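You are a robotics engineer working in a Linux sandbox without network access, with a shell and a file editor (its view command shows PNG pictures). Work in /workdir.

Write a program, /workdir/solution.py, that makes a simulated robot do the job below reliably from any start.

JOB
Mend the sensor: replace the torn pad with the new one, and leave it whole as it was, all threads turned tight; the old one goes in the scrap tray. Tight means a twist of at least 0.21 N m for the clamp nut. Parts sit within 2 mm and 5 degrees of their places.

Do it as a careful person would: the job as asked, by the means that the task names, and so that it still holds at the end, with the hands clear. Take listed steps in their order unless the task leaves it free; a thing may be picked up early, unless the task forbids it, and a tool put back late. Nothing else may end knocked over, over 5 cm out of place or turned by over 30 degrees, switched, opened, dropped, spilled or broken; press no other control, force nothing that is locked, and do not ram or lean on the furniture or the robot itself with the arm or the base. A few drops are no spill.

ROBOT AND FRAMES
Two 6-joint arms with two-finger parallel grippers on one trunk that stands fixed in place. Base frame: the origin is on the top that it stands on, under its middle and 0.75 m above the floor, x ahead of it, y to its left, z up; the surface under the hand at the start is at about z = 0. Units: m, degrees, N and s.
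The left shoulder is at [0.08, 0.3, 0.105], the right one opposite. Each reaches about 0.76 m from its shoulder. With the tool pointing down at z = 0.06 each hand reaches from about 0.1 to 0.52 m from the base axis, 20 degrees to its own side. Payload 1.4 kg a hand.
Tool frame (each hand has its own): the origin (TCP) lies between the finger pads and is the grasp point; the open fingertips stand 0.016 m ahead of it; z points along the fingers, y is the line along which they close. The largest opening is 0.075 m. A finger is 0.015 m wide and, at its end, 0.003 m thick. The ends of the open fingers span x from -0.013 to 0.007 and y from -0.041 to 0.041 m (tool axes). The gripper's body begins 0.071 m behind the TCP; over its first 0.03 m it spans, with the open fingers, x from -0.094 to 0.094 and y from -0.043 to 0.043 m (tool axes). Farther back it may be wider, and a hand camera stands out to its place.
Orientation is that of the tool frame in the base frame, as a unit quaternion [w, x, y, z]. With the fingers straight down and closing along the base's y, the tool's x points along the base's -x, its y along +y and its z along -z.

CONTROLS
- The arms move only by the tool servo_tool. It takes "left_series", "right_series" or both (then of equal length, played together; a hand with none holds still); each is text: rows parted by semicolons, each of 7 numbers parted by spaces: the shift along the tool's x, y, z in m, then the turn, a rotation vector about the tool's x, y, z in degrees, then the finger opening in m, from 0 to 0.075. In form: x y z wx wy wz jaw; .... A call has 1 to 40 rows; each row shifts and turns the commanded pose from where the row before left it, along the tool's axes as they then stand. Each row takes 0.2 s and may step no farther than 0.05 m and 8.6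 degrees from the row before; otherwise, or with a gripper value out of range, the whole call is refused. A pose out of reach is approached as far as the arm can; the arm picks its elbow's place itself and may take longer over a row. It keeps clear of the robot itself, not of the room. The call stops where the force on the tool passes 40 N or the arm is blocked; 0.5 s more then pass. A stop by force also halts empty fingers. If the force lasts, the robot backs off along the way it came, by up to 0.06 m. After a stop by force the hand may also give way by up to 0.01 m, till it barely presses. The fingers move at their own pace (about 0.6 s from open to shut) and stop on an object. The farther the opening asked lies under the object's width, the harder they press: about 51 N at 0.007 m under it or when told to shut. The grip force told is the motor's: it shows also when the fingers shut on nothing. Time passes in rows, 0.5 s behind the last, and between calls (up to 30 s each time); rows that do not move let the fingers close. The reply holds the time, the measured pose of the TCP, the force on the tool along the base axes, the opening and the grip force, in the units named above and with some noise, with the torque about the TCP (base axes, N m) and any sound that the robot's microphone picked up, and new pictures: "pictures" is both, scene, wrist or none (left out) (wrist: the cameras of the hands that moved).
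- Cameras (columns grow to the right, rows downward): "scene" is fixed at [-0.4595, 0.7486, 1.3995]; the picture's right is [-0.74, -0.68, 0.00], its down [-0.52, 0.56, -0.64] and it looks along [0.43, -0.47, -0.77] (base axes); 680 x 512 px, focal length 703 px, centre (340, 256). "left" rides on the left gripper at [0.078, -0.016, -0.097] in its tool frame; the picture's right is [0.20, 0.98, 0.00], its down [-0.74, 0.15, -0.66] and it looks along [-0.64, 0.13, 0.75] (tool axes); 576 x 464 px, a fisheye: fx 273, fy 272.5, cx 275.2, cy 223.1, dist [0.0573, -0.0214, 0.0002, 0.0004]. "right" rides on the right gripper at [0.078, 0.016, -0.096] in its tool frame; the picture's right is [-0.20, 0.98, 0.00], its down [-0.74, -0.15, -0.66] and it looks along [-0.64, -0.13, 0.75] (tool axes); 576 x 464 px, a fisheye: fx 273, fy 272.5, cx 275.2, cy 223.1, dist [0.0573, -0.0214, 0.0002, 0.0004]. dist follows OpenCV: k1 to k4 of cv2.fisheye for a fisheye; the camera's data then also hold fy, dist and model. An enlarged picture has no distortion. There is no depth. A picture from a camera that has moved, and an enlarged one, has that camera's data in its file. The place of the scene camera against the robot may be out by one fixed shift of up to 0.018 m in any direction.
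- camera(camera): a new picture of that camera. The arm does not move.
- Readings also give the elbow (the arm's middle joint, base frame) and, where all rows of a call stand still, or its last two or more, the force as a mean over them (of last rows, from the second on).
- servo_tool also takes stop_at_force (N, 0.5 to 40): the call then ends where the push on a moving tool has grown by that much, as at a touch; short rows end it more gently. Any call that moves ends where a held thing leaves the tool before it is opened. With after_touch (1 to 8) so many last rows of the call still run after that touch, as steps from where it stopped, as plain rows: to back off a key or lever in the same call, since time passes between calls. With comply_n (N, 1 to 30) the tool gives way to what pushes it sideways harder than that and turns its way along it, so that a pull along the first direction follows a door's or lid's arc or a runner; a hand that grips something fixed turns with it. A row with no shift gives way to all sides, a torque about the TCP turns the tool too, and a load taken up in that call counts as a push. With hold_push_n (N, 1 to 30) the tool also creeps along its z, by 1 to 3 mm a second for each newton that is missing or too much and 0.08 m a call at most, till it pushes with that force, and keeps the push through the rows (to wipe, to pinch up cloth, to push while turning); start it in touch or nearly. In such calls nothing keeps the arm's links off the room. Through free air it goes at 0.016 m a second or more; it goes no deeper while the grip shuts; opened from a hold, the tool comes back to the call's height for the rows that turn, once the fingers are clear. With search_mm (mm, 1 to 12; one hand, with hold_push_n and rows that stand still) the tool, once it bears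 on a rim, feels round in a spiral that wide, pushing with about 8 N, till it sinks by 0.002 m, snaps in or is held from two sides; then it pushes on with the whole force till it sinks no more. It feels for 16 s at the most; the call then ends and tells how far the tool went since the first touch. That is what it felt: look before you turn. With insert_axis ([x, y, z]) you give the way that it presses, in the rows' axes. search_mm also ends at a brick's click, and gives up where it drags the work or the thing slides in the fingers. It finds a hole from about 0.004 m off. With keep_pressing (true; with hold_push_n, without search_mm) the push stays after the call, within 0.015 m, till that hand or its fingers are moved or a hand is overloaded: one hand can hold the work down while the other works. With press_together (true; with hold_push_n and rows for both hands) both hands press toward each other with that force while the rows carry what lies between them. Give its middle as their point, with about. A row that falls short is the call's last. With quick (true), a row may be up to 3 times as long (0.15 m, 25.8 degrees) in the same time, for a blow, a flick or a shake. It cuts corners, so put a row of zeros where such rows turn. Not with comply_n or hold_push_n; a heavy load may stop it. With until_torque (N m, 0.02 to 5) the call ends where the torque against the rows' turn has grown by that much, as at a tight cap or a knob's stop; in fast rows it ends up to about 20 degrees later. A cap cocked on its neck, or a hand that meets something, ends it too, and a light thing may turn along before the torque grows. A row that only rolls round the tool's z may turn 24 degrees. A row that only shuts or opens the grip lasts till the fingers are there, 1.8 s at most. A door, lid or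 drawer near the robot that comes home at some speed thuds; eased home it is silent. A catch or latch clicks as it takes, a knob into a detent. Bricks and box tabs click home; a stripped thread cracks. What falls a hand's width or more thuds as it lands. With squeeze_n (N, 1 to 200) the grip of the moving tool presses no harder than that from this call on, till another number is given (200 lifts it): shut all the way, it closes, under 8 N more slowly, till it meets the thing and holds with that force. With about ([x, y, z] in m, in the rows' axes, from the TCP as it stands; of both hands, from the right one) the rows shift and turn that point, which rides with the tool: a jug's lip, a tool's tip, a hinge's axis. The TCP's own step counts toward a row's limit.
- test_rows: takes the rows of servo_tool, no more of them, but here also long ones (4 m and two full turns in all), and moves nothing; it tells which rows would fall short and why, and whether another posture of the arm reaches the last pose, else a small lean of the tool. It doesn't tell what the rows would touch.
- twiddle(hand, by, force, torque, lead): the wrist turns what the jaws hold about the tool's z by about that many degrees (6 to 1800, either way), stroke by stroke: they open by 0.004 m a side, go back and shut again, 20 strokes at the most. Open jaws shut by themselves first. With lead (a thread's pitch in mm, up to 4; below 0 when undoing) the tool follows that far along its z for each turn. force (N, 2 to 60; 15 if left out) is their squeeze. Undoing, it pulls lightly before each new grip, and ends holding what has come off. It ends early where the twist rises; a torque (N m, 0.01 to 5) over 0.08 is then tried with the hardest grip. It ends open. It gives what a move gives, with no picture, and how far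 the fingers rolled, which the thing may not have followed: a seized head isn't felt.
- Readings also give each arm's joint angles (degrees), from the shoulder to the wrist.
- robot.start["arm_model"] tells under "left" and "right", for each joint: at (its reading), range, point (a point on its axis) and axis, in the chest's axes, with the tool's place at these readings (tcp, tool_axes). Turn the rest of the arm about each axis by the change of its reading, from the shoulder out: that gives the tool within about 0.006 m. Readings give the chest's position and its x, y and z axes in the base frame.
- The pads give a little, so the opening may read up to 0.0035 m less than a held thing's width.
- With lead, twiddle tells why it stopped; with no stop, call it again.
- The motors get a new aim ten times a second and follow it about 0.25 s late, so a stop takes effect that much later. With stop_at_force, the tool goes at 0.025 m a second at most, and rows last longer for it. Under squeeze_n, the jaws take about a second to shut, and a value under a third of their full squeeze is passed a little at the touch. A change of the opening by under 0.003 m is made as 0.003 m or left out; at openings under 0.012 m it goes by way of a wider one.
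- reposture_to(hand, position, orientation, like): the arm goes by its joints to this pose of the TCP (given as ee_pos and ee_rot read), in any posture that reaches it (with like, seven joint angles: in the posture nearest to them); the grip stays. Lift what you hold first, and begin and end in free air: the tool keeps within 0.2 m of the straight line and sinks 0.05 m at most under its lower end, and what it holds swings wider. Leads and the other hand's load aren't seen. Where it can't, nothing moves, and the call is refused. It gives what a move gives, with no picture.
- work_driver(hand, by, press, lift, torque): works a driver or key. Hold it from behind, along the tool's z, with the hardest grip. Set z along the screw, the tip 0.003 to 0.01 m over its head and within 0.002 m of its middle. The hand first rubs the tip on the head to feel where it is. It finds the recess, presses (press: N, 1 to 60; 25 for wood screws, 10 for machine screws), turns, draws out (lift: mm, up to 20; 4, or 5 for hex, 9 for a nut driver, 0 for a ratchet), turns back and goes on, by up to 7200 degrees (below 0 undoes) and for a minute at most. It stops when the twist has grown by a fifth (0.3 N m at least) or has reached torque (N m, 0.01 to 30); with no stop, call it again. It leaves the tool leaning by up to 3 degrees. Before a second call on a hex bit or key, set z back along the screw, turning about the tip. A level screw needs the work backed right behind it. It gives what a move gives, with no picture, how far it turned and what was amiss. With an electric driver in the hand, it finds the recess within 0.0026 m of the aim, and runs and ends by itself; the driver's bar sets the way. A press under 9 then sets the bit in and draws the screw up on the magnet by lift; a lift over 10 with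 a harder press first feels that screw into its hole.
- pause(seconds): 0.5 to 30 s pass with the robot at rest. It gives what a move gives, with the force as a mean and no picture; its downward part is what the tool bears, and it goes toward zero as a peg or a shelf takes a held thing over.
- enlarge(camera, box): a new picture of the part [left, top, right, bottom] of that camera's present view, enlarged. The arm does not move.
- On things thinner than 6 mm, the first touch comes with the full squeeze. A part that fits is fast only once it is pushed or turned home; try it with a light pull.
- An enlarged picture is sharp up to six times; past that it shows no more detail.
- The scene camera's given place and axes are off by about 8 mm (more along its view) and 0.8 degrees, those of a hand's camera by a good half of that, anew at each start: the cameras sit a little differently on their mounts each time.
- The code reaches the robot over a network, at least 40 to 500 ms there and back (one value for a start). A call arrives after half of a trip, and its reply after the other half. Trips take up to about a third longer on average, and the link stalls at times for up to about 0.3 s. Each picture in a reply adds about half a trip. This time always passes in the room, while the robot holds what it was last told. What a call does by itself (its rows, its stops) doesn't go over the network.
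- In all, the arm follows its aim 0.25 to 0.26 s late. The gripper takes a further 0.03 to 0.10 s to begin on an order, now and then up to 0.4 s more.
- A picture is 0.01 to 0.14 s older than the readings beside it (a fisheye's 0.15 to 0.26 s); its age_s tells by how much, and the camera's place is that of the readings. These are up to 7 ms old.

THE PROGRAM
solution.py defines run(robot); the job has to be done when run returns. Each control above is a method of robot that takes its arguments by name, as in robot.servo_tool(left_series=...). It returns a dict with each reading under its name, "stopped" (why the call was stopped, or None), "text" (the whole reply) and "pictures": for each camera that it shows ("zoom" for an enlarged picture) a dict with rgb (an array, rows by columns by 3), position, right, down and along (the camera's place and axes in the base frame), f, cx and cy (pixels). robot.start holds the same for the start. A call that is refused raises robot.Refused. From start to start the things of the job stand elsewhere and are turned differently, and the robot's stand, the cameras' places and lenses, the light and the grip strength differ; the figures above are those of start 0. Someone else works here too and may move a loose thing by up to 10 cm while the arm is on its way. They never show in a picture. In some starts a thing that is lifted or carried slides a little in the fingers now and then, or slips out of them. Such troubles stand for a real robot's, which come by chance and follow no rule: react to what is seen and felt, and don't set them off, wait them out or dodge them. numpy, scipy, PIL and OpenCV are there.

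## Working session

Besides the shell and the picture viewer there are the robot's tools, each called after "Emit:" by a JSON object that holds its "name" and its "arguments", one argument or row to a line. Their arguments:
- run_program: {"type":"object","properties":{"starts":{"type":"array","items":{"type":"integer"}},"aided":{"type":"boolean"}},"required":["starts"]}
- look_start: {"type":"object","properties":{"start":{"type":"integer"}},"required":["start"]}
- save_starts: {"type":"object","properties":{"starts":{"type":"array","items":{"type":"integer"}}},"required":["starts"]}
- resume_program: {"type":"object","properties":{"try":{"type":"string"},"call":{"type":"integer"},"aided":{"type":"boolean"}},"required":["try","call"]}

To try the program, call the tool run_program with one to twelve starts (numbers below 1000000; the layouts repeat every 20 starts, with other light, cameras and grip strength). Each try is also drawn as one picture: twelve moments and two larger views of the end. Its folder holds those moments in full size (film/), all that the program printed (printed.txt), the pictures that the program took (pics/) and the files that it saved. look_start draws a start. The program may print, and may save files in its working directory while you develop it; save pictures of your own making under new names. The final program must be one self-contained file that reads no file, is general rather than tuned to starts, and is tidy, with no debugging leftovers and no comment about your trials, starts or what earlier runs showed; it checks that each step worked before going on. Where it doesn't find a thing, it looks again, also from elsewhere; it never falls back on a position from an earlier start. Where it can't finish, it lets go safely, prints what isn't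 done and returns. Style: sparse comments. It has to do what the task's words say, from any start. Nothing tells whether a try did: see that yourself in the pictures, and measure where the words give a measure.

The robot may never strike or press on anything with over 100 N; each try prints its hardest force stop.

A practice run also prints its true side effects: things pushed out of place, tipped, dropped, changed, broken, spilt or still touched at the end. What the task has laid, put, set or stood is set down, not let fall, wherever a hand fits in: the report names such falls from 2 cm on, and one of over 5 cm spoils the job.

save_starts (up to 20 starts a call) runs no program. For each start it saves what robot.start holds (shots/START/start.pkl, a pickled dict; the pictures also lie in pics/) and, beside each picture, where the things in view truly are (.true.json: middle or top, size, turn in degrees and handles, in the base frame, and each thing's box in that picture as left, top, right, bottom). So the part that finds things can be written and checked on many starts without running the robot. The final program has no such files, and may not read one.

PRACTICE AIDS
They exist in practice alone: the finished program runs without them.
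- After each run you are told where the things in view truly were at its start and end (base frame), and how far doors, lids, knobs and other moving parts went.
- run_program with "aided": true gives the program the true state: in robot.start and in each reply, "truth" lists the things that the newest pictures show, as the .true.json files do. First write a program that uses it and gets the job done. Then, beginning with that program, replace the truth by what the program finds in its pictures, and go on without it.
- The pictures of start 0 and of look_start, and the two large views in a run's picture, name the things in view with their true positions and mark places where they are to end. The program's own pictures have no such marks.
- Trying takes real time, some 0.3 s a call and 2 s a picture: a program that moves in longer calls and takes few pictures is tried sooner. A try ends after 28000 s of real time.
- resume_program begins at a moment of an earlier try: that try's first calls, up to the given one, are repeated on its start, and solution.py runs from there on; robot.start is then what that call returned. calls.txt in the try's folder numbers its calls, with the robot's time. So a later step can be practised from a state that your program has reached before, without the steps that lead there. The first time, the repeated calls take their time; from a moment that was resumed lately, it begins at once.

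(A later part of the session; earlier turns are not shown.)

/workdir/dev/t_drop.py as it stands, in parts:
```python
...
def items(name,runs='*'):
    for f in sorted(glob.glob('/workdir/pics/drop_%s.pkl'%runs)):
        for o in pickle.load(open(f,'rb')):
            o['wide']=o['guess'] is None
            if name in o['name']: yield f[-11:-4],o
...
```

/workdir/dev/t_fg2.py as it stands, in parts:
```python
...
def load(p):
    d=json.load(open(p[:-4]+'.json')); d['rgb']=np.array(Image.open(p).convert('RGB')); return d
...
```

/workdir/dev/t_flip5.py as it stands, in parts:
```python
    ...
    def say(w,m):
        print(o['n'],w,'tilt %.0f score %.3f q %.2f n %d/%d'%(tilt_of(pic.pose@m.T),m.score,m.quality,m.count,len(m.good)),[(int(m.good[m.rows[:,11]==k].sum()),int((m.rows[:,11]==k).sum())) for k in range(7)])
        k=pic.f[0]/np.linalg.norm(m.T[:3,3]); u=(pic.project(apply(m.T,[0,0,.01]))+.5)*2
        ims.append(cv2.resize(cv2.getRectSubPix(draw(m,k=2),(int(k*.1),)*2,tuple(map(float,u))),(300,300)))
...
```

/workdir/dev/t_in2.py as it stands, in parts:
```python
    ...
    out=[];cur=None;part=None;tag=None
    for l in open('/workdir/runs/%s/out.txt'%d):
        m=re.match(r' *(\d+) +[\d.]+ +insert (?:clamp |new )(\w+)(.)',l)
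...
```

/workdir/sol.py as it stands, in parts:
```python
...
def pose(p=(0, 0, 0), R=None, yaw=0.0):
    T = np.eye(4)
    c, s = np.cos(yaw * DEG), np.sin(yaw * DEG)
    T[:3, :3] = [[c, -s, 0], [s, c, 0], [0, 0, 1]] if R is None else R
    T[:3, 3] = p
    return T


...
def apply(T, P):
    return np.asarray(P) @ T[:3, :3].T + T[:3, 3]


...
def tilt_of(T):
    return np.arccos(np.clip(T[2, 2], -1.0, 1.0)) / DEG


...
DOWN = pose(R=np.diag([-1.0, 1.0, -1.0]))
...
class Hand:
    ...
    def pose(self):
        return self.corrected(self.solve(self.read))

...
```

```bash
cd /workdir && cat src/50_things.py; cat dev/stub.sh; cat dev/near.py 2>/dev/null | head -80; ls dev
```

```text
# ---------------------------------------------------------------- the things

class Thing:
    """Found roughly by a template on a plan view, then exactly by its edges. Its origin is at its foot.

    levels are the heights at which it may stand, rough is how far off the template may be (mm).
    A match needs the quality and count in plenty, or those in enough if it bears out a close guess.
    """
    levels, yaws, rough, view, waist = (0,), range(0, 180, 6), 22, 0.075, 0.7
    pose, seated, doubted = None, False, False

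    def __init__(self, name, shape):
        self.name, self.shape = name, shape

    def middle(self, T):
        return apply(T, [0, 0, self.shape.top * self.waist])

    def candidates(self, picture, sensor):
        found = []
        for level in self.levels:
            plan = Plan(picture, level * MM + self.shape.top)
            found += [(score, lifted(T, -self.shape.top))
                      for score, T in plan.peaks(self.feature(plan), self.template, self.yaws)]
        return self.distinct(picture, found)

    def distinct(self, picture, found):
        """Of scored poses, the best four that lie apart in the picture."""
        kept = []
        for _, T in sorted(found, key=lambda item: -item[0]):
            ray = unit(self.middle(T) - picture.pose[:3, 3])
            if len(kept) < 4 and all(np.linalg.norm(ray - other) > 0.04 for _, other in kept):
                kept.append((T, ray))
        return [T for T, _ in kept]

    def measure(self, picture, guess, doubt):
        """The pose in the camera's frame, or None. doubt tells how far off the guess may be (mm)."""
        match = self.match(picture, guess, doubt)
        T = picture.pose @ match.T
        close = np.linalg.norm(self.middle(T) - self.middle(guess)) < 0.01 and tilt_of(inv(guess) @ T) < 20
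        quality, count = self.enough if close and doubt < 10 else self.plenty
        return match.T if match.quality > quality and match.count > count else None

    def match(self, picture, guess, doubt):
        T, model = inv(picture.pose) @ guess, self.model()
        pixels = doubt * MM * picture.f[0] / np.linalg.norm(T[:3, 3])
        reaches = [reach for reach in (24, 12) if reach < 1.5 * pixels] + [6, 3, 2]
        prior = spread(doubt, doubt, doubt / 3, doubt / 2)
        best = Match(picture, model, T, prior, reaches)
        for a in range(45, 360, 90):
            if best.quality < 0.85 or doubt > 10:
                start = T @ pose(apply(pose(yaw=a), [0.6 * doubt * MM, 0, 0]))
                best = max(best, Match(picture, model, start, prior, reaches), key=lambda m: m.count)
        while 0 < best.quality < 0.92:
            again = Match(picture, model, best.T, prior, reaches[-3:])
            if again.count < best.count + 3:
                break
            best = again
        return best


class Tray(Thing):
    view, yaws = 0.13, range(0, 180, 3)

    def __init__(self):
        super().__init__('scrap tray', Prism(140, 110, 8, 0, 25))

    def feature(self, plan):
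        return plan.red()

    def template(self, xy):
        gap = self.shape.distance(xy) / MM
        return gap < -2, (gap > 4) & (gap < 15)

    def measure(self, picture, guess, doubt):
        plan = Plan(picture, self.shape.top * 0.6)
        found = plan.peaks(plan.red(), self.template, self.yaws, 0.4)
        score, T = max(found, key=lambda item: item[0], default=(0, None))
        return inv(picture.pose) @ lifted(T, -plan.height) if score > 0.45 else None


class Part(Thing):
    """A thing that is handled. grips maps the hand's turn on it to its width there.

    tip is the fingertips' height over its foot, squeeze how far under its width the jaws are sent,
    entry how far it sinks once it meets its seat, shifts how far from its middle it may be taken
    (all mm). turns are the ways round that it fits.
    """
    levels, turns, most_slant, most_tilt = (0, 15, 50), (0, 180), 30, 55
    leans, shifts = (0, -8, 8, -15, 15, -22, 22), (0,)

    def __init__(self, name, shape, seat, seated=True):
        super().__init__(name, shape)
        self.seat, self.seated, self.hold = pose(np.array(seat) * MM), seated, None
        self.attempts, self.misses = [], deque(maxlen=3)

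    def rematch(self, picture, best, starts, reaches):
        """The best of a match and those that begin at other poses of the part's middle."""
        starts = [inv(picture.pose) @ T @ pose(-self.middle(pose())) for T in starts]
        model = self.model()
        others = sorted((Match(picture, model, T, spread(6, 6, 6, 6), reaches) for T in starts), key=lambda m: m.score)
        others += [Match(picture, model, other.T, spread(4, 4, 10, 6), (8, 5, 3, 2)) for other in others[-5:]]
        return max([best] + others, key=lambda m: m.score + 0.01 * (m is best))

    def grasps(self):
        """Poses of the tool on the part, each with its width and a worth. Too slanted a hold is a last resort."""
        for shift, lean, (turn, width) in product(self.shifts, self.leans, self.grips.items()):
            tips = pose(np.array([shift, 0, self.tip + 6 * abs(np.sin(lean * DEG))]) * MM, yaw=turn) @ pitched(lean)
            worth = 1 / (1 + abs(lean) / 12 + abs(shift) / 20) / width / (1 if abs(lean) < self.most_slant else 1000)
            yield tips @ DOWN @ pose((0, 0, -TIP * MM)), width * MM, worth

    def aim(self):
        """The least shift from the seat's middle that keeps away from the places where the part has missed."""
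        shifts = [np.array([x, y, 0]) * 0.25 * MM for x, y in product(range(-12, 13), repeat=2)]
        return min((shift for shift in shifts if all(np.hypot(*(shift - miss)[:2]) > 1.6 * MM for miss in self.misses)),
                   key=np.linalg.norm)

    @property
    def slant(self):
        """The angle between the held part's axis and the hand's."""
        return tilt_of(DOWN @ self.hold)

    @property
    def centred(self):
        return abs(self.hold[1, 3]) < 0.012

    def lies(self):
        """The ways in which the held part may be set down on the origin, the best first."""
        yield pose()

    def resting(self, T):
        """The part turned as at T and lying on the origin."""
        T = pose(R=T[:3, :3])
        return pose((*-self.middle(T)[:2], -apply(T, self.shape.corners())[:, 2].min())) @ T

    def lies_on(self, other):
        """Whether it has come to lie on top of another loose thing."""
        ways = np.array([[np.cos(a), np.sin(a), 0] for a in np.arange(72) * 5 * DEG]).T
        mine, its = (apply(thing.pose, thing.shape.corners()) @ ways for thing in (self, other))
        up = next((thing.pose[:3, 2] for thing in (self, other) if isinstance(thing, Frame)), [0, 0, 1])
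        higher = isinstance(other, Tray) or (self.middle(self.pose) - other.middle(other.pose)) @ up > 0
        return higher and (mine.max(0) - its.min(0)).min() > 3 * MM

    def is_in(self, T):
        """Whether a held part, at a pose in the sensor's frame, has passed the rim of its seat."""
        return self.sits(T)

    def sits(self, T, slack=1.0):
        """Whether a pose in the sensor's frame is that of the part in its seat."""
        miss = (T - self.seat)[:3, 3] / MM
        return max(np.hypot(*miss[:2]) / 3, abs(miss[2]) / 2.3, tilt_of(T) / 3, abs(wrap(yaw_of(T), 180)) / 5) < slack


class Frame(Part):
    grips, tip, squeeze, entry = {0: 54, 180: 54}, 1.5, 4.0, STUD_TOP - BODY_TOP
    shifts, enough, plenty = (0, -15, 15, -30, 30), (0.62, 35), (0.68, 120)
    rests = [twist(np.radians([0, 0, 0, roll, pitch, 0])) for roll in (-25, 0, 25) for pitch in range(-40, 41, 20)]

    def __init__(self):
        super().__init__('clamp frame', Prism(120, 54, 3, 0, FRAME_HEIGHT), (0, 0, BODY_TOP))

    def model(self):
        return frame_model()

    def grasps(self):
        """Where it lies against something, it can be moved by a bar beside its window."""
        for grasp, width, worth in super().grasps():
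            yield grasp, width, worth
            for side in (-1, 1) if abs(grasp[0, 3]) < 0.01 and not self.seated else ():
                yield pose((0, side * (width - FRAME_BAR * MM) / 2, 0)) @ grasp, FRAME_BAR * MM, worth / 8

    def match(self, picture, guess, doubt):
        """A loose frame may lean on the sensor, and then lies higher or lower than guessed."""
        best, eye, middle = super().match(picture, guess, doubt), picture.pose[:3, 3], self.middle(guess)
        if self.seated or doubt < 20 or best.score > 0.8:
            return best
        starts = [pose(eye + (middle - eye) * (z - eye[2]) / (middle[2] - eye[2]), yaw=yaw_of(guess)) @ lean
                  for z in (0.01, 0.035, 0.06) for lean in self.rests]
        return self.rematch(picture, best, starts, (24, 16, 8, 2))

    def feature(self, plan):
        return plan.blue()

    def template(self, xy):
        gap, window = self.shape.distance(xy) / MM, Prism(42, 32, 0, 0, 0).distance(xy) / MM
        return (gap < -1) & (window > 1), (gap > 4) & (gap < 12) | (window < -3)


class Tumbler(Part):
    """A small part that may come to rest on its side or upside down.

    rests are the ways in which it may lie, safe_tilts those from which it won't roll over when let go.
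    roam is how far it may get when it falls. least_facing leaves out the views from the side
    in which any straight edges would pass for it.
    """
    torn = False

    @property
    def tipped(self):
        return not self.seated and tilt_of(self.pose) > self.most_tilt

    def candidates(self, picture, sensor):
        """The likeliest outlines on the table, on the sensor's plate and on its top."""
        matches = []
        for height, centre, radius, count in ((0.017, self.pose, self.roam, 200), (0.031, sensor.pose, 0.1, 80),
                                              (0.065, sensor.pose, 0.075, 40)):
            found = Plan(picture, height).outlines(self, centre[:2, 3], radius)
            matches += [Match(picture, self.model(), inv(picture.pose) @ T, spread(4, 6, 8, 6), (5, 3, 2))
                        for T in found[-count:]]
        return self.distinct(picture, [(match.score, picture.pose @ match.T) for match in matches])

    def match(self, picture, guess, doubt):
        best, middle = super().match(picture, guess, doubt), self.middle(guess)
        if self.seated or best.score > 0.7:
            return best
        found = Plan(picture, middle[2]).outlines(self, middle[:2], 0.012 + doubt * MM)
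        middle = np.mean([self.middle(T) for T in found[-6:]] or [middle], 0)
        for reaches in ((24, 16, 8, 2), (16, 8, 4, 2)):
            if best.score <= 0.7:
                best = self.rematch(picture, best, [pose(middle) @ rest for rest in self.rests], reaches)
                middle = self.middle(picture.pose @ best.T)
        return best

    def grasps(self):
        """A part that has tipped over and is still needed is taken with the hand leaning toward its top."""
        if not self.tipped:
            yield from super().grasps()
            return
        middle, tilt = self.middle(self.pose), tilt_of(self.pose)
        height = (middle[2] - apply(self.pose, self.shape.corners())[:, 2].min()) / MM
        leans = range(38, 33 if tilt > 150 and not self.torn else -12, -3)
        for (yaw, width), lean, turn in product(self.sides(), leans, (0, 180)):
            depth = min((height - 2 - 6 * abs(np.sin(lean * DEG))) / np.cos(lean * DEG), 7)
            T = pose(middle, yaw=yaw) @ pitched(lean) @ pose(yaw=turn) @ DOWN @ pose((0, 0, (depth - TIP) * MM))
            grasp = inv(self.pose) @ T
            yield grasp, width * MM, np.exp(-tilt_of((T if self.torn else grasp) @ DOWN) / 25)

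    def lies(self):
        """What the hand cannot set upright, it sets down less tipped than it was."""
        for tilt, way in product(self.safe_tilts if self.slant > 10 else [0], (-1, 1)):
            T = self.resting(inv(self.hold) @ pitched(way * tilt) @ self.hold)
            if tilt_of(T @ inv(self.hold) @ DOWN) < 41:
                yield T


class Nut(Tumbler):
    """engaged counts its turns on the stud."""
    grips, tip, squeeze, entry = dict.fromkeys(range(0, 360, 30), 27.5), 3.0, 3.5, STUD_TOP - THREAD_TOP
    turns, leans, most_slant, most_tilt = range(0, 360, 30), (0, -15, 15, -22, 22, -30, 30), 7, 20
    rough, view, roam, least_facing = 12, 0.06, 0.6, 0.4
    enough, plenty = (0.52, 50), (0.67, 50)
    rests = [pose(), pitched(180)] + [pose(yaw=yaw) @ pitched(tilt) for tilt in (39, 90) for yaw in range(0, 360, 20)]
    safe_tilts = [*range(0, 109, 3), 180]

    def __init__(self, side):
        super().__init__('clamp nut', disc(28, 0, NUT_HEIGHT), (side * STUD_X, 0, FRAME_TOP))
        self.tight = False

    @property
    def engaged(self):
        return (THREAD_TOP - self.seat[2, 3] / MM) / THREAD_PITCH

    @engaged.setter
    def engaged(self, turns):
        self.seat[2, 3] = (THREAD_TOP - turns * THREAD_PITCH) * MM

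    def is_in(self, T):
        return self.sits(T) and T[2, 3] < (THREAD_TOP + 1.4) * MM

    def sits(self, T, slack=1.0):
        miss = (T - self.seat)[:3, 3] / MM
        return max(np.hypot(*miss[:2]), abs(miss[2]) * 0.8, tilt_of(T) / 5) < 2.5 * slack

    def model(self):
        return nut_model()

    def match(self, picture, guess, doubt):
        """A nut looks much the same either way up. Its turn about its own axis stays that of the guess."""
        best = super().match(picture, guess, doubt)
        if not self.seated:
            upturned = picture.pose @ best.T @ pose(self.middle(pose())) @ pitched(180)
            best = self.rematch(picture, best, [upturned], (16, 8, 4, 2))
        best.T = best.T @ pose(yaw=-yaw_of(inv(guess) @ picture.pose @ best.T))
        return best

    def sides(self):
        """The ways in which a hand may lean on the tipped part, each with the width between its fingers."""
        yaws = range(0, 360, 20) if tilt_of(self.pose) > 150 else [np.arctan2(*self.pose[1::-1, 2]) / DEG]
        return [(yaw, self.grips[0]) for yaw in yaws]


class Pad(Tumbler):
    """Upright, it is told by its dots and taken by its gel; tipped over, by its edges and its flange."""
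    grips, tip, squeeze, entry = {0: 30, 90: 40, 180: 30, 270: 40}, 9.0, 3.2, BODY_TOP - POCKET_FLOOR
    rough, view, waist, roam, least_facing = 50, 0.038, 0.15, 0.16, 0.0
    enough, plenty = (0.6, 50), (0.81, 100)
    rests = [pose(yaw=yaw) @ pitched(tilt) @ pose(yaw=turn)
             for tilt, turn in [(180, 0), *product((75, 110, 150), (0, 90))] for yaw in range(0, 360, 15)]
    safe_tilts = [*range(0, 50, 3), 113, 180]

    def __init__(self, torn):
        super().__init__('torn pad' if torn else 'new pad', Prism(50, 40, 0, 0, PAD_HEIGHT), (0, 0, POCKET_FLOOR), torn)
        self.torn = torn

    def model(self):
        return pad_model()

    def candidates(self, picture, sensor):
        """First places that tile the view: the dots show only in an enlarged picture."""
        ahead = pose((*picture.pose[:2, 3], 0), yaw=np.arctan2(*picture.pose[1::-1, 2]) / DEG)
        yield from (ahead @ pose((x, y, 0.008)) for x in (0.11, 0.0) for y in (0, -0.12, 0.12))
        if self.hold is not None:
            yield from super().candidates(picture, sensor)

    def measure(self, picture, guess, doubt):
        near = inv(picture.pose) @ guess
        for T in pads_in(picture, self.middle(guess)[2] + 0.015, near if doubt < 5 else None):
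            place = picture.pose @ T
            plausible = tilt_of(place) < self.most_tilt and abs(place[2, 3] - guess[2, 3]) < 0.06
            if plausible and self.is_torn(picture, T) == self.torn:
                return way_round(T, near)
        return super().measure(picture, guess, min(doubt, 12)) if tilt_of(guess) > self.most_tilt else None

    def sides(self):
        return [(np.arctan2(*(way * self.pose[1::-1, axis])) / DEG + 90, 2 * self.shape.half[axis] / MM)
                for axis in (0, 1) for way in (-1, 1) if abs(self.pose[2, axis]) < 0.72]

    @staticmethod
    def is_torn(picture, T):
        """A tear shows between the dots as a streak that is darker than both its sides."""
        ij = np.moveaxis(np.mgrid[-1.5:2, -2.5:2.6:0.2], 0, -1)
        P = np.dstack([ij * DOT_PITCH, np.full(ij.shape[:2], PAD_HEIGHT)]) * MM
        shade = np.log(picture.sample(picture.project(apply(T, P))).mean(-1) + 10)
        return np.median((np.minimum(shade[:, :-8], shade[:, 8:]) - shade[:, 4:-4]).max(1)) > 0.3


class Sensor(Thing):
    view, enough, plenty = 0.09, (0.47, 80), (0.47, 80)

    def __init__(self, frame, nuts):
        super().__init__('sensor', Prism(120, 54, 3, 0, FRAME_TOP))
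        self.frame, self.nuts = frame, nuts

    def model(self):
        gel = Prism(40, 30, 3, BODY_TOP, POCKET_FLOOR + PAD_HEIGHT)
        model = base_model(bare=not self.frame.seated) + Model([], [gel])
        if self.frame.seated:
            model += frame_model(BODY_TOP, 0.4, holes=False)
        for nut in self.nuts:
            x = nut.seat[0, 3] / MM
            if not nut.seated:
                model += stud_model(FRAME_TOP if self.frame.seated else BODY_TOP, x)
            elif abs(nut.engaged - THREAD_TURNS) < 0.01:
                model += nut_model(FRAME_TOP, x)
            else:
                model += Model([], [disc(29, FRAME_TOP, THREAD_TOP + NUT_HEIGHT, (x, 0))])
        return model

    def screen(self, part):
        """The bulk within and behind which a loose part's edges don't count. The pocket's would pass for a pad's."""
        top = STUD_TOP if isinstance(part, Pad) else FRAME_TOP if self.frame.seated else BODY_TOP
        return Prism(120, 54 if self.frame.seated else 48, 2, 0, top - 4)

    def feature(self, plan):
        return plan.blue() if self.frame.seated else plan.dark()

    def template(self, xy):
        if self.frame.seated:
            return self.frame.template(xy)
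        gap = self.shape.distance(xy) / MM
        return (gap < -3) & (abs(xy[..., 0]) > 0.027), (gap > 10) & (gap < 22)


#!/bin/bash
# stub.sh MODULE [RUN CALL]
A=""; [ -n "$2" ] && A=",'$2',$3"
cat > /workdir/solution.py <<F
import sys
sys.path[:0]=['/workdir/dev','/workdir']
import harness, $1
def run(robot): harness.go(robot,$1.run$A)
F
"""Dev only: the real job, but loose parts are first carried close to an arm's base, unknown to the job."""
import sol, full, numpy as np
from full import log, name
from sol import *
rng=[None]; LEFT={}
def shift(job,part):
    r=rng[0]; hand=job.nearest(job.hands,part.pose)[0]
    for _ in range(60):
        a=r.uniform(-80,80); p=np.r_[hand.base+r.uniform(.105,.145)*np.array([np.cos(a*DEG),np.sin(a*DEG)]),0]
        goals=[pose(p,yaw=y) for y in range(0,360,30)]
        ok=[]
        for g in goals:
            C=apply(g,part.shape.corners()); C[:,2]=0.001
            if job.clearance(C,part)>12 and np.linalg.norm(C[:,:2]-hand.base,axis=1).min()>0.08: ok.append(g)
        c=ok and job.plan(part,[hand],ok)
        if not c: continue
        job.take(part,*c)
        k=job.best_goal(hand,ok)
        if k is None: job.park(hand,[hand]); continue
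        job.go(hand,lifted(ok[k],0.02)@inv(part.hold)); hand.feel(-1,0.035); job.release(hand); hand.withdraw()
        log('=== MOVED',part.name,name(part.pose))
        d=unit(p[:2]-hand.base); part.pose=pose((*(p[:2]+0.08*d),0),yaw=yaw_of(part.pose))
        return
    log('=== not moved',part.name)
_fetch=Job.fetch
def fetch(job,part,hands,goals):
    if not part.seated and not job.holder(part) and not part.torn_ and LEFT.get(id(part),1):
        LEFT[id(part)]=0; shift(job,part); raise Retry('dev: moved')
    return _fetch(job,part,hands,goals)
Part.torn_=property(lambda s: getattr(s,'torn',False))
Job.fetch=fetch
def run(robot):
    rng[0]=np.random.default_rng(int(abs(robot.start['pictures']['scene']['rgb'].astype(float).sum()))%100000)
    full.run(robot)
__pycache__
base.py
body.pkl
body.py
body2.pkl
build.sh
bund2.py
bundle.py
dbg.py
drops.py
drops2.py
drops3.py
drops4.py
drops5.py
e1.py
e2.py
e3.py
e4.py
e5.py
e6.py
e7.py
e8.py
ed.py
ex.py
fing.py
flip.pkl
full.py
geo1.py
geo2.pkl
geo2.py
geo3.pkl
geo3.py
harness.py
kin1.py
kin2.py
lag.py
lay.py
lg.sh
m0.png
m1.png
m2.png
m3.png
mont.py
nA.pkl
nB.pkl
nC.pkl
nD.pkl
nE.pkl
nF.pkl
nG.pkl
near.py
odd.pkl
ov.sh
ov5.sh
r.pkl
rA.pkl
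rB.pkl
side.pkl
side_best.pkl
sight.pkl
sol_v10.py
sol_v11.py
sol_v12.py
sol_v13.py
sol_v6.py
sol_v7.py
sol_v8.py
sol_v9.py
stub.sh
sum.sh
t_back.py
t_bias.py
t_body.py
t_boss.py
t_calls.py
t_close.py
t_collect.py
t_drop.py
t_feel.py
t_fg.py
t_fg2.py
t_fing.py
t_fl.py
t_flip.py
t_flip2.py
t_flip3.py
t_flip4.py
t_flip5.py
t_fold.py
t_hole.py
t_hyp.py
t_hyp2.py
t_in2.py
t_ins.py
t_lab.py
t_lab2.py
t_lag.py
t_land.py
t_leaf.py
t_map.py
t_nut.py
t_nutq.py
t_nutq2.py
t_odd.py
t_odd2.py
t_odd3.py
t_one.py
t_pad.py
t_pad2.py
t_pad3.py
t_pad5.py
t_plan.py
t_re.py
t_rel.py
t_replay.py
t_search.py
t_self.py
t_self2.py
t_side.py
t_side2.py
t_side3.py
t_side4.py
t_slide.py
t_sq.py
t_tear.py
t_tear2.py
t_turn.py
t_wide.py
t_wide2.py
tear.pkl
vis.py
x_drops.py
x_drops3.py
z.png
```

```bash
cd /workdir && cat dev/t_body.py; cat dev/body.py | head -60; grep -h "out of reach" -r runs/04[01]*/calls.txt runs/04[01]*/printed.txt 2>/dev/null | cut -c1-400 | head; ls runs/041_start204; cat dev/full.py dev/harness.py
```

```text
import sys; sys.path[:0]=['dev','.']
from dbg import *
import pickle,re,collections
out,M=pickle.load(open('dev/body.pkl','rb'))
st=pickle.load(open('shots/0/start.pkl','rb')); H=Hand(Fake(st),'left')
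R=[]
print(collections.Counter(re.sub(r'[-\d., ]+',' ',t)[:150] for _,t in out).most_common(6))
for C,t in out:
    T=C[-1]; R.append((np.linalg.norm(T[:2,3]-H.base),H.room(T),np.linalg.norm((T@M)[:2,3]-H.base),'short' in t,T[2,3],tilt_of(T@DOWN),wrap(heading(T)-H.azimuth(T))))
R=np.array(R); ok=R[:,1]>.15
for lo in np.arange(.085,.17,.015):
    m=ok&(R[:,0]>=lo)&(R[:,0]<lo+.015); k=m&(R[:,2]>.076); print('%.3f'%lo,m.sum(),R[m,3].mean().round(2),R[k,3].mean().round(2))
for lo in np.arange(.13,.27,.02):
    m=(R[:,1]>=lo)&(R[:,1]<lo+.02); print('room %.2f'%lo,m.sum(),R[m,3].mean().round(2))
print(R[ok&(R[:,3]>0)&(R[:,0]>.14)]*[1000,1000,1000,1,1000,1,1])
import sol, pickle, numpy as np, re
from sol import *
def run(robot):
    H=Hand(robot,'left'); r=np.random.default_rng(0); out=[]
    H.travel(H.facing((0.3,0.3,0.12)))
    while len(out)<900:
        az=r.uniform(-30,30); p=np.r_[H.base+r.uniform(.085,.17)*np.array([np.cos(az*DEG),np.sin(az*DEG)]),r.uniform(.015,.11)]
        T=pose(p,yaw=r.uniform(0,360))@pitched(r.uniform(-32,32))@DOWN
        if H.margin(T)<3 or H.room(T)<0.13: continue
        path=H.line(H.aim,T,0.04); last=H.command; rows=[]
        try: C=[H.command_for(x) for x in path]
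        except Retry: continue
        for c in C:
            x=untwist(inv(last)@c); rows.append(' '.join('%.6f'%v for v in (*x[:3],*x[3:]/DEG,0.06))); last=c
        t=robot._r.test_rows(left_series=';'.join(rows))['text']
        out.append((C,t))
        if len(out)<12: print(len(rows),t[:400])
    pickle.dump((out,H.given_mount),open('/workdir/dev/body.pkl','wb'))
calls.txt
film
film.png
log.pkl
out.txt
pics
printed.txt
s0008.jpg
s0010.jpg
s0011.jpg
s0013.jpg
s0018.jpg
s0020.jpg
s0022.jpg
s0025.jpg
s0029.jpg
s0030.jpg
s0031.jpg
s0036.jpg
s0040.jpg
s0044.jpg
s0046.jpg
s0051.jpg
s0058.jpg
s0065.jpg
s0072.jpg
s0079.jpg
s0086.jpg
s0093.jpg
s0100.jpg
s0107.jpg
s0119.jpg
s0135.jpg
s0141.jpg
s0145.jpg
s0149.jpg
s0151.jpg
s0157.jpg
s0164.jpg
s0171.jpg
s0178.jpg
s0185.jpg
s0192.jpg
s0198.jpg
s0205.jpg
s0212.jpg
s0225.jpg
s0241.jpg
s0247.jpg
s0248.jpg
s0250.jpg
s0251.jpg
s0268.jpg
s0286.jpg
s0291.jpg
s0292.jpg
s0294.jpg
s0295.jpg
s0308.jpg
s0310.jpg
s0327.jpg
s0330.jpg
s0331.jpg
s0335.jpg
s0337.jpg
s0366.jpg
s0368.jpg
s0376.jpg
s0391.jpg
s0395.jpg
s0396.jpg
s0400.jpg
s0401.jpg
s0402.jpg
s0403.jpg
s0404.jpg
s0405.jpg
s0406.jpg
s0409.jpg
s0410.jpg
s0411.jpg
s0412.jpg
s0413.jpg
s0414.jpg
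s0417.jpg
s0419.jpg
s0423.jpg
s0425.jpg
s0429.jpg
s0431.jpg
s0435.jpg
s0437.jpg
s0441.jpg
s0443.jpg
s0447.jpg
s0449.jpg
s0453.jpg
s0455.jpg
s0459.jpg
s0461.jpg
s0465.jpg
s0467.jpg
s0471.jpg
s0473.jpg
s0477.jpg
s0479.jpg
s0483.jpg
s0485.jpg
solution.py
"""Dev only: runs sol.Job with tracing."""
import traceback, sol, functools, time, cv2, numpy as np
from dbg import *
R=[None]; D=[0]; LAST=[]; N=[0]
def name(a):
    if isinstance(a,(sol.Thing,sol.Hand)): return a.name+(('+' if a.seat[0,3]>0 else '-') if isinstance(a,sol.Nut) else '')
    if isinstance(a,np.ndarray) and a.shape==(4,4): return '[%.1f %.1f %.1f y%.1f t%.1f]'%(*a[:3,3]*1000,yaw_of(a),tilt_of(a))
    if isinstance(a,np.ndarray): return str(a.round(3))
    if isinstance(a,(list,tuple)): return '('+','.join(name(x) for x in a[:3])+')' if len(a)<4 else '(..)'
    if isinstance(a,(float,np.floating)): return '%.4g'%a
    if isinstance(a,sol.Picture): return 'pic'
    return str(a)
def log(*a): print('%4d %6.1f'%(R[0].n,R[0].clock),' '*D[0]+' '.join(str(x) for x in a))
def st(h): return 'at %s lag %s w %.1f F %s M %s'%(name(h.pose@DOWN),sx(difference(h.aim,h.pose)).round(1),h.width*1000,h.force,h.torque)
def trace(cls,n,before=True,after=None):
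    f=getattr(cls,n)
    @functools.wraps(f)
    def g(self,*a,**k):
        if before: log(n,*[name(x) for x in a])
        D[0]+=1
        try: r=f(self,*a,**k)
        except (sol.Retry,sol.Failed): raise
        except Exception: traceback.print_exc(file=__import__('sys').stdout); raise
        finally: D[0]-=1
        if after: log(n,*([] if before else [name(x) for x in a]),'->',name(r) if r is not None else '',after(self,a,r))
        return r
    setattr(cls,n,g)
for n in 'set_aside find take park set_down insert undo do_up start_thread wake remove scrap fit fasten leave release find_room check'.split():
    if hasattr(sol.Job,n): trace(sol.Job,n)
trace(sol.Job,'pending',False); trace(sol.Job,'recover',False); trace(sol.Job,'prepare',False)
for n in 'plan inspect comes_off hand_for'.split(): trace(sol.Job,n,False,lambda s,a,r:'')
trace(sol.Job,'stroke',False,lambda s,a,r:'eng %.2f '%a[1].engaged+st(a[0]))
for n in 'feel settle wiggle close_in'.split(): trace(sol.Hand,n,False,lambda s,a,r:st(s))
trace(sol.Hand,'find_fingers',False,lambda s,a,r:show(inv(s.given_mount)@s.mount))
_grip=sol.Hand.grip
def grip(s,jaw):
    _grip(s,jaw)
    if s.gripping: log('grip %.1f'%(jaw*1000),st(s))
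sol.Hand.grip=grip
_init=sol.Match.__init__
def init(s,*a,**k): _init(s,*a,**k); LAST.append(s)
sol.Match.__init__=init
_see=sol.Job.see
def see(s,hand,thing,guess,doubt):
    LAST.clear(); t=time.process_time(); pic,T=_see(s,hand,thing,guess,doubt)
    m=max(LAST,key=lambda m:m.count) if LAST else None
    mid=pose((0,0,thing.shape.top))
    log('see',hand.name[0],name(thing),doubt,'q %.2f n %d'%(m.quality,m.count) if m else '','NONE' if T is None else 'innov %s'%show(inv(guess@mid)@pic.pose@T@mid).round(1),'' if T is None else name(pic.pose@T),'cpu %.1f'%(time.process_time()-t))
    im=draw(m) if m else pic.rgb.astype(np.uint8).copy()
    if not m and T is not None:
        for u in pic.project(apply(T,thing.shape.corners()[:len(thing.shape.corners())//2])): cv2.circle(im,tuple(u.round().astype(int).tolist()),2,(0,255,0),-1)
    cv2.imwrite('s%04d.jpg'%R[0].n,im[...,::-1],[cv2.IMWRITE_JPEG_QUALITY,85])
    return pic,T
sol.Job.see=see
def run(robot):
    R[0]=robot; sol.run(robot); log('END')
"""Dev only: wraps the robot, logs every call and reply, sends prints to a file; can replay an earlier log."""
import pickle, sys, time, traceback, cv2, numpy as np, contextlib
def pack(r):
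    o=dict(r); o['pictures']={}
    for k,p in (r.get('pictures') or {}).items():
        q=dict(p); q['rgb']=cv2.imencode('.png',np.ascontiguousarray(p['rgb']),[cv2.IMWRITE_PNG_COMPRESSION,1])[1]; o['pictures'][k]=q
    return o
def load(d):
    out=[]
    with open(d+'/log.pkl','rb') as f:
        while True:
            try: n,kw,r=pickle.load(f)
            except EOFError: break
            for p in r.get('pictures',{}).values(): p['rgb']=cv2.imdecode(p['rgb'],1)
            out.append((n,kw,r))
    return out
class Ended(BaseException): pass
class Proxy:
    def __init__(s,robot,script=()):
        s._r=robot; s._script=script; s.start=script[0][2] if script else robot.start
        s.Refused=robot.Refused if robot else ValueError; s._f=open('log.pkl','wb') if robot else None; s.n=0; s.clock=0
        s._log('start',{},s.start)
    def _log(s,n,kw,r):
        if s._f: pickle.dump((n,kw,pack(r)),s._f); s._f.flush()
    def __getattr__(s,n):
        def g(**kw):
            if s.n+1<len(s._script):
                name,_,r=s._script[s.n+1]
                assert name==n,'replay differs at call %d: %s for %s'%(s.n+1,n,name)
                if s.n+2==len(s._script): print('--- live from here')
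            elif s._r is None: raise Ended
            else: r=getattr(s._r,n)(**kw)
            s.n+=1; s.clock=r.get('clock',s.clock); s._log(n,kw,r); return r
        return g
def go(robot,fn,replay=None,upto=None):
    with open('out.txt','w',buffering=1) as f, contextlib.redirect_stdout(f):
        t=time.time()
        try: fn(Proxy(robot,load('/workdir/runs/'+replay)[:upto+1] if replay else ()))
        except Exception: traceback.print_exc(file=f); print('CRASH',file=sys.stderr)
        print('real %.0f s'%(time.time()-t))
```

```bash
cd /workdir && cat > /tmp/g.py <<'E'
import sys,pickle,glob,re,collections
sys.path[:0]=['dev','.']
C=collections.Counter(); ex={}
for d in sorted(glob.glob('runs/0[34]*/log.pkl')):
    with open(d,'rb') as f:
        k=0
        while True:
            try: n,kw,r=pickle.load(f)
            except Exception: break
            t=r.get('text','')
            if 'out of reach' in t:
                m=t[t.index('out of reach'):][:420]
                key=(d.split('/')[1],re.sub(r'[-\d., ]+',' ',m)[:130]); C[key]+=1; ex.setdefault(key,(k,m))
            k+=1
for k,v in C.items(): print(k[0],v,ex[k][0],ex[k][1].split('\n')[0][:330])
E
python /tmp/g.py; ls runs | tail -40
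```

```text
030_start126 4 281 out of reach, approached as far as the arm can: row 7 (row 7: the arm would meet the robot's body; short by 0.008 m and 0.0 degrees)
031_start135 4 367 out of reach, approached as far as the arm can: row 13 (row 13: the arm would meet the robot's body; short by 0.008 m and 4.0 degrees)
031_start137 1 367 out of reach, approached as far as the arm can: row 5 (row 5: the arm would meet the robot's body; short by 0.004 m and 0.0 degrees)
035_start129 1 462 out of reach, approached as far as the arm can: row 5 (row 5: the arm is stretched; short by 0.007 m and 1.0 degrees)
035_start132 1 1391 out of reach, approached as far as the arm can: row 1 (row 1: the arm would meet the robot's body; short by 0.005 m and 0.0 degrees)
035_start135 4 592 out of reach, approached as far as the arm can: row 38 (row 38: the arm would meet the robot's body; short by 0.005 m and 5.0 degrees)
041_start201 7 367 out of reach, approached as far as the arm can: row 8 (row 8: the arm would meet the robot's body; short by 0.003 m and 1.0 degrees)
041_start201 4 756 out of reach, approached as far as the arm can: row 26 (row 26: the arm would meet the robot's body; short by 0.006 m and 2.0 degrees)
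041_start204 38 359 out of reach, approached as far as the arm can: row 2 (row 2: the arm would meet the robot's body; short by 0.003 m and 0.0 degrees)
041_start204 1 489 out of reach, approached as far as the arm can: row 11 (row 11: joint 4 at its end (1 is at the shoulder); short by 0.008 m and 0.0 degrees)
041_start206 8 434 out of reach, approached as far as the arm can: row 3 (row 3: the arm would meet the robot's body; short by 0.005 m and 0.0 degrees)
041_start209 1 377 out of reach, approached as far as the arm can: row 12 (row 12: the arm can't take that pose from this posture; short by 0.006 m and 0.0 degrees)
041_start209 1 440 out of reach, approached as far as the arm can: row 1 (row 1: the arm would meet the robot's body; short by 0.005 m and 1.0 degrees)
041_start209 4 464 out of reach, approached as far as the arm can: row 7 (row 7: the arm would meet the robot's body; short by 0.006 m and 0.0 degrees)
041_start209 1 470 out of reach, approached as far as the arm can: row 6 (row 6: joint 4 at its end (1 is at the shoulder); short by 0.008 m and 0.0 degrees)
041_start209 8 471 out of reach, approached as far as the arm can: row 7 (row 7: the arm would meet the other arm; short by 0.0 m and 5.0 degrees)
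037_start177
037_start178
037_start179
037_start180
037_start181
037_start182
037_start183
037_start184
037_start185
037_start186
037_start187
038_start172
038_start188
038_start189
038_start190
038_start191
038_start192
038_start193
038_start194
038_start195
038_start196
038_start197
038_start198
040_start197
040_start199
040_start200
040_start201
040_start202
040_start203
040_start204
040_start205
040_start206
040_start207
040_start208
040_start209
041_start201
041_start204
041_start206
041_start209
042_start0
```

```bash
cd /workdir && head -c 1200 runs/040_start204/calls.txt; echo; cat runs/040_start204/printed.txt; grep -c . runs/040_start204/calls.txt; grep -l "reach" runs/0[34]*/calls.txt | head; sed -n 1,110p src/10_geometry.py
```

```text
1 2.9 s servo_tool
2 5.9 s servo_tool
3 6.3 s enlarge
4 13.9 s servo_tool
5 14.3 s camera
6 16.8 s servo_tool
7 17.2 s camera
8 18.4 s enlarge
9 24.3 s servo_tool
10 24.8 s enlarge
11 26.2 s enlarge
12 31.9 s servo_tool
13 32.3 s enlarge
14 33.1 s enlarge
15 40.2 s servo_tool
16 46.1 s servo_tool
17 46.8 s camera
18 47.9 s enlarge
19 52.4 s servo_tool
20 52.8 s enlarge
21 57.9 s servo_tool
22 58.3 s enlarge
23 63.2 s servo_tool
24 63.6 s camera
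25 65.2 s enlarge
26 68.8 s servo_tool
27 71.3 s servo_tool
28 71.8 s camera
29 72.5 s enlarge
30 73.2 s enlarge
31 73.8 s enlarge
32 76.5 s servo_tool
33 77.0 s camera
34 82.4 s servo_tool
35 84.2 s servo_tool
36 84.6 s enlarge
37 86.6 s servo_tool
38 91.1 s servo_tool
39 92.8 s servo_tool
40 93.2 s enlarge
41 95.1 s servo_tool
42 99.6 s servo_tool
43 101.3 s servo_tool
44 101.8 s enlarge
45 104.9 s servo_tool
46 105.3 s enlarge
47 107.1 s servo_tool
48 108.5 s servo_tool
49 109.8 s servo_tool
50 115.0 s servo_tool
51 116.3 s servo_tool
52 121.3 s servo_tool
53 121.7 s enlarge
54 123.6 s servo_tool
55 125.0 s servo_tool
56 126.4 s servo_tool
57 131.4 s servo_tool
58 132.8 s servo_tool
59 137.9 s servo_tool
60 138.3 s enlarge
61 140.1 s serv
Looking again: the clamp frame is not where it was
Looking again: the left hand met something
Looking again: the left hand met something
Looking again: the left hand met something
The sensor is mended.
730
"""Replace the torn gel pad of the touch sensor.

The hand cameras are matched against edge models of the parts; the same matches calibrate
the arms. Lengths are in metres, except the dimensions of prisms and outlines (mm).
"""
from collections import Counter, deque
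from functools import lru_cache
from itertools import permutations, product

import cv2
import numpy as np
from scipy.ndimage import gaussian_filter1d
from scipy.optimize import least_squares
from scipy.spatial import cKDTree
from scipy.spatial.transform import Rotation

MM = 1e-3
DEG = np.pi / 180


class Failed(Exception):
    """A step cannot be carried out."""


class Retry(Exception):
    """A step went wrong in a way that looking again can mend."""


# ---------------------------------------------------------------- poses

def pose(p=(0, 0, 0), R=None, yaw=0.0):
    T = np.eye(4)
    c, s = np.cos(yaw * DEG), np.sin(yaw * DEG)
    T[:3, :3] = [[c, -s, 0], [s, c, 0], [0, 0, 1]] if R is None else R
    T[:3, 3] = p
    return T


def inv(T):
    return pose(-T[:3, :3].T @ T[:3, 3], T[:3, :3].T)


def apply(T, P):
    return np.asarray(P) @ T[:3, :3].T + T[:3, 3]


def twist(x):
    return pose(x[:3], cv2.Rodrigues(np.array(x[3:], float))[0])


def untwist(T):
    return np.r_[T[:3, 3], Rotation.from_matrix(T[:3, :3]).as_rotvec()]


def difference(A, B):
    """Shift and turn from B to A, in the outer frame's axes."""
    return np.r_[A[:3, 3] - B[:3, 3], untwist(A @ inv(B))[3:]]


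def gap_between(A, B):
    """One length for how much two poses differ."""
    return np.linalg.norm(difference(A, B) * [1, 1, 0.5, 0.07, 0.07, 0.07])


def displaced(T, x):
    return pose(T[:3, 3] + x[:3], twist(x)[:3, :3] @ T[:3, :3])


def lifted(T, dz):
    return pose((0, 0, dz)) @ T


def pitched(angle):
    return twist([0, 0, 0, 0, angle * DEG, 0])


def yaw_of(T):
    return np.arctan2(T[1, 0] - T[0, 1], T[0, 0] + T[1, 1]) / DEG


def tilt_of(T):
    return np.arccos(np.clip(T[2, 2], -1.0, 1.0)) / DEG


def way_round(T, like):
    """T, or T turned by half a turn, whichever is more like another pose."""
    return T if like is None or T[:3, 0] @ like[:3, 0] > 0 else T @ pose(yaw=180)


def wrap(angle, period=360.0):
    return (angle + period / 2) % period - period / 2


def unit(v):
    return v / (np.linalg.norm(v, axis=-1, keepdims=True) + 1e-12)


DOWN = pose(R=np.diag([-1.0, 1.0, -1.0]))


def downward(p, yaw):
    """Tool pose with the fingers down and the camera on the side opposite to yaw."""
    return pose(p, yaw=yaw) @ DOWN


def heading(T):
    return yaw_of(T @ DOWN)
```

```bash
cd /workdir && cat > /tmp/g2.py <<'E'
import sys,pickle,glob,re,collections
sys.path[:0]=['dev','.']
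from dbg import *
import harness
for d in ['030_start126','031_start135','035_start129','035_start132','041_start201','041_start209']:
    out=open('runs/%s/out.txt'%d).read().split('\n')
    with open('runs/%s/log.pkl'%d,'rb') as f:
        k=0; H=None
        while True:
            try: n,kw,r=pickle.load(f)
            except Exception: break
            t=r.get('text','')
            if 'out of reach' in t:
                side='left' if 'left_series' in kw else 'right'
                m=t[t.index('out of reach'):].split('\n')[0]
                q=r[side+'_ee_rot']; T=pose(r[side+'_ee_pos'],Rotation.from_quat([*q[1:],q[0]]).as_matrix())
                b=np.array([.06,.3 if side=='left' else -.3])
                print(d,k,side,'rows',kw[side+'_series'].count(';')+1,m[47:130],'p',(T[:3,3]*1000).round(),'tilt %.0f'%tilt_of(T@DOWN),'room %.3f'%np.linalg.norm(apply(T,[0,0,-.19])[:2]-b), 'cam %.3f'%np.linalg.norm(apply(T,[0.078,0,-.097])[:2]-b))
            k+=1
E
python /tmp/g2.py
```

```text
030_start126 281 right rows 9  row 7 (row 7: the arm would meet the robot's body; short by 0.008 m and 0.0 degree p [167. -16.  77.] tilt 36 room 0.290 cam 0.286
030_start126 283 right rows 6  row 2 (row 2: the arm would meet the robot's body; short by 0.007 m and 0.0 degree p [166. -16.  72.] tilt 34 room 0.289 cam 0.286
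030_start126 285 right rows 13  row 1 (row 1: the arm would meet the robot's body; short by 0.004 m and 0.0 degree p [166. -16.  71.] tilt 34 room 0.289 cam 0.286
030_start126 286 right rows 16  row 2 (row 2: the arm would meet the robot's body; short by 0.003 m and 0.0 degree p [166. -16.  71.] tilt 34 room 0.289 cam 0.286
031_start135 367 right rows 16  row 13 (row 13: the arm would meet the robot's body; short by 0.008 m and 4.0 degr p [157. -84.  69.] tilt 33 room 0.241 cam 0.237
031_start135 368 right rows 5  row 1 (row 1: the arm would meet the robot's body; short by 0.006 m and 3.0 degree p [158. -82.  68.] tilt 33 room 0.240 cam 0.237
031_start135 370 right rows 4  row 1 (row 1: the arm would meet the robot's body; short by 0.012 m and 5.0 degree p [158. -82.  68.] tilt 34 room 0.240 cam 0.237
031_start135 371 right rows 7  row 1 (row 1: the arm would meet the robot's body; short by 0.007 m and 2.0 degree p [158. -82.  68.] tilt 34 room 0.240 cam 0.237
035_start129 462 left rows 9  row 5 (row 5: the arm is stretched; short by 0.007 m and 1.0 degrees) p [ 334. -268.  101.] tilt 44 room 0.501 cam 0.511
035_start132 1391 right rows 10  row 1 (row 1: the arm would meet the robot's body; short by 0.005 m and 0.0 degree p [ 192. -177.   48.] tilt 38 room 0.164 cam 0.181
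041_start201 367 left rows 10  row 8 (row 8: the arm would meet the robot's body; short by 0.003 m and 1.0 degree p [161. 279.  63.] tilt 23 room 0.147 cam 0.098
041_start201 383 left rows 8  row 1 (row 1: the arm would meet the robot's body; short by 0.004 m and 0.0 degree p [160. 271.  22.] tilt 24 room 0.147 cam 0.103
041_start201 384 left rows 14  row 1 (row 1: the arm would meet the robot's body; short by 0.008 m and 0.0 degree p [161. 272.  22.] tilt 24 room 0.148 cam 0.103
041_start201 385 left rows 14  row 1 (row 1: the arm would meet the robot's body; short by 0.032 m and 2.0 degree p [161. 272.  22.] tilt 24 room 0.148 cam 0.103
041_start201 386 left rows 14  row 1 (row 1: the arm would meet the robot's body; short by 0.008 m and 0.0 degree p [161. 272.  22.] tilt 24 room 0.148 cam 0.103
041_start201 387 left rows 23  row 1 (row 1: the arm would meet the robot's body; short by 0.033 m and 5.0 degree p [161. 272.  22.] tilt 24 room 0.148 cam 0.103
041_start201 389 left rows 14  row 1 (row 1: the arm would meet the robot's body; short by 0.008 m and 0.0 degree p [161. 272.  22.] tilt 24 room 0.147 cam 0.103
041_start201 756 right rows 37  row 26 (row 26: the arm would meet the robot's body; short by 0.006 m and 2.0 degr p [131. -83.  62.] tilt 27 room 0.275 cam 0.218
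041_start201 757 right rows 25  row 1 (row 1: the arm would meet the robot's body; short by 0.008 m and 2.0 degree p [131. -83.  62.] tilt 27 room 0.275 cam 0.219
041_start201 759 right rows 12  row 1 (row 1: the arm would meet the robot's body; short by 0.018 m and 5.0 degree p [131. -83.  62.] tilt 27 room 0.275 cam 0.219
041_start201 760 right rows 25  row 1 (row 1: the arm would meet the robot's body; short by 0.008 m and 2.0 degree p [131. -83.  62.] tilt 27 room 0.275 cam 0.219
041_start209 377 right rows 13  row 12 (row 12: the arm can't take that pose from this posture; short by 0.006 m a p [162. 212. 123.] tilt 24 room 0.449 cam 0.414
041_start209 440 right rows 6  row 1 (row 1: the arm would meet the robot's body; short by 0.005 m and 1.0 degree p [ 125. -166.   63.] tilt 15 room 0.162 cam 0.130
041_start209 464 left rows 9  row 7 (row 7: the arm would meet the robot's body; short by 0.006 m and 0.0 degree p [  97. -167.   77.] tilt 3 room 0.460 cam 0.483
041_start209 466 left rows 6  row 1 (row 1: the arm would meet the robot's body; short by 0.005 m and 0.0 degree p [  96. -169.   76.] tilt 3 room 0.462 cam 0.485
041_start209 468 left rows 13  row 1 (row 1: the arm would meet the robot's body; short by 0.005 m and 0.0 degree p [  96. -169.   76.] tilt 3 room 0.462 cam 0.485
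041_start209 469 left rows 16  row 4 (row 4: the arm would meet the robot's body; short by 0.003 m and 0.0 degree p [  96. -169.   76.] tilt 3 room 0.462 cam 0.485
041_start209 470 left rows 13  row 6 (row 6: joint 4 at its end (1 is at the shoulder); short by 0.008 m and 0.0  p [  96. -168.  112.] tilt 3 room 0.461 cam 0.484
041_start209 471 left rows 26  row 7 (row 7: the arm would meet the other arm; short by 0.0 m and 5.0 degrees) p [  99. -166.  127.] tilt 10 room 0.436 cam 0.411
041_start209 472 left rows 20  row 3 (row 3: the arm would meet the other arm; short by 0.002 m and 5.0 degrees) p [  99. -167.  120.] tilt 13 room 0.427 cam 0.389
041_start209 474 left rows 2  row 1 (row 1: the arm would meet the other arm; short by 0.006 m and 0.0 degrees) p [  99. -167.  120.] tilt 13 room 0.427 cam 0.388
041_start209 475 left rows 18  row 3 (row 3: the arm would meet the other arm; short by 0.0 m and 4.0 degrees) p [  99. -167.  122.] tilt 15 room 0.422 cam 0.373
041_start209 476 left rows 16  row 1 (row 1: the arm would meet the other arm; short by 0.006 m and 7.0 degrees) p [  99. -167.  121.] tilt 15 room 0.422 cam 0.373
041_start209 478 left rows 25  row 1 (row 1: the arm would meet the other arm; short by 0.004 m and 4.0 degrees) p [  99. -167.  121.] tilt 15 room 0.422 cam 0.373
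041_start209 479 left rows 30  row 1 (row 1: the arm would meet the other arm; short by 0.003 m and 3.0 degrees) p [  99. -167.  121.] tilt 15 room 0.422 cam 0.373
041_start209 480 left rows 13  row 1 (row 1: the arm would meet the other arm; short by 0.008 m and 0.0 degrees) p [  99. -167.  121.] tilt 15 room 0.421 cam 0.373
```

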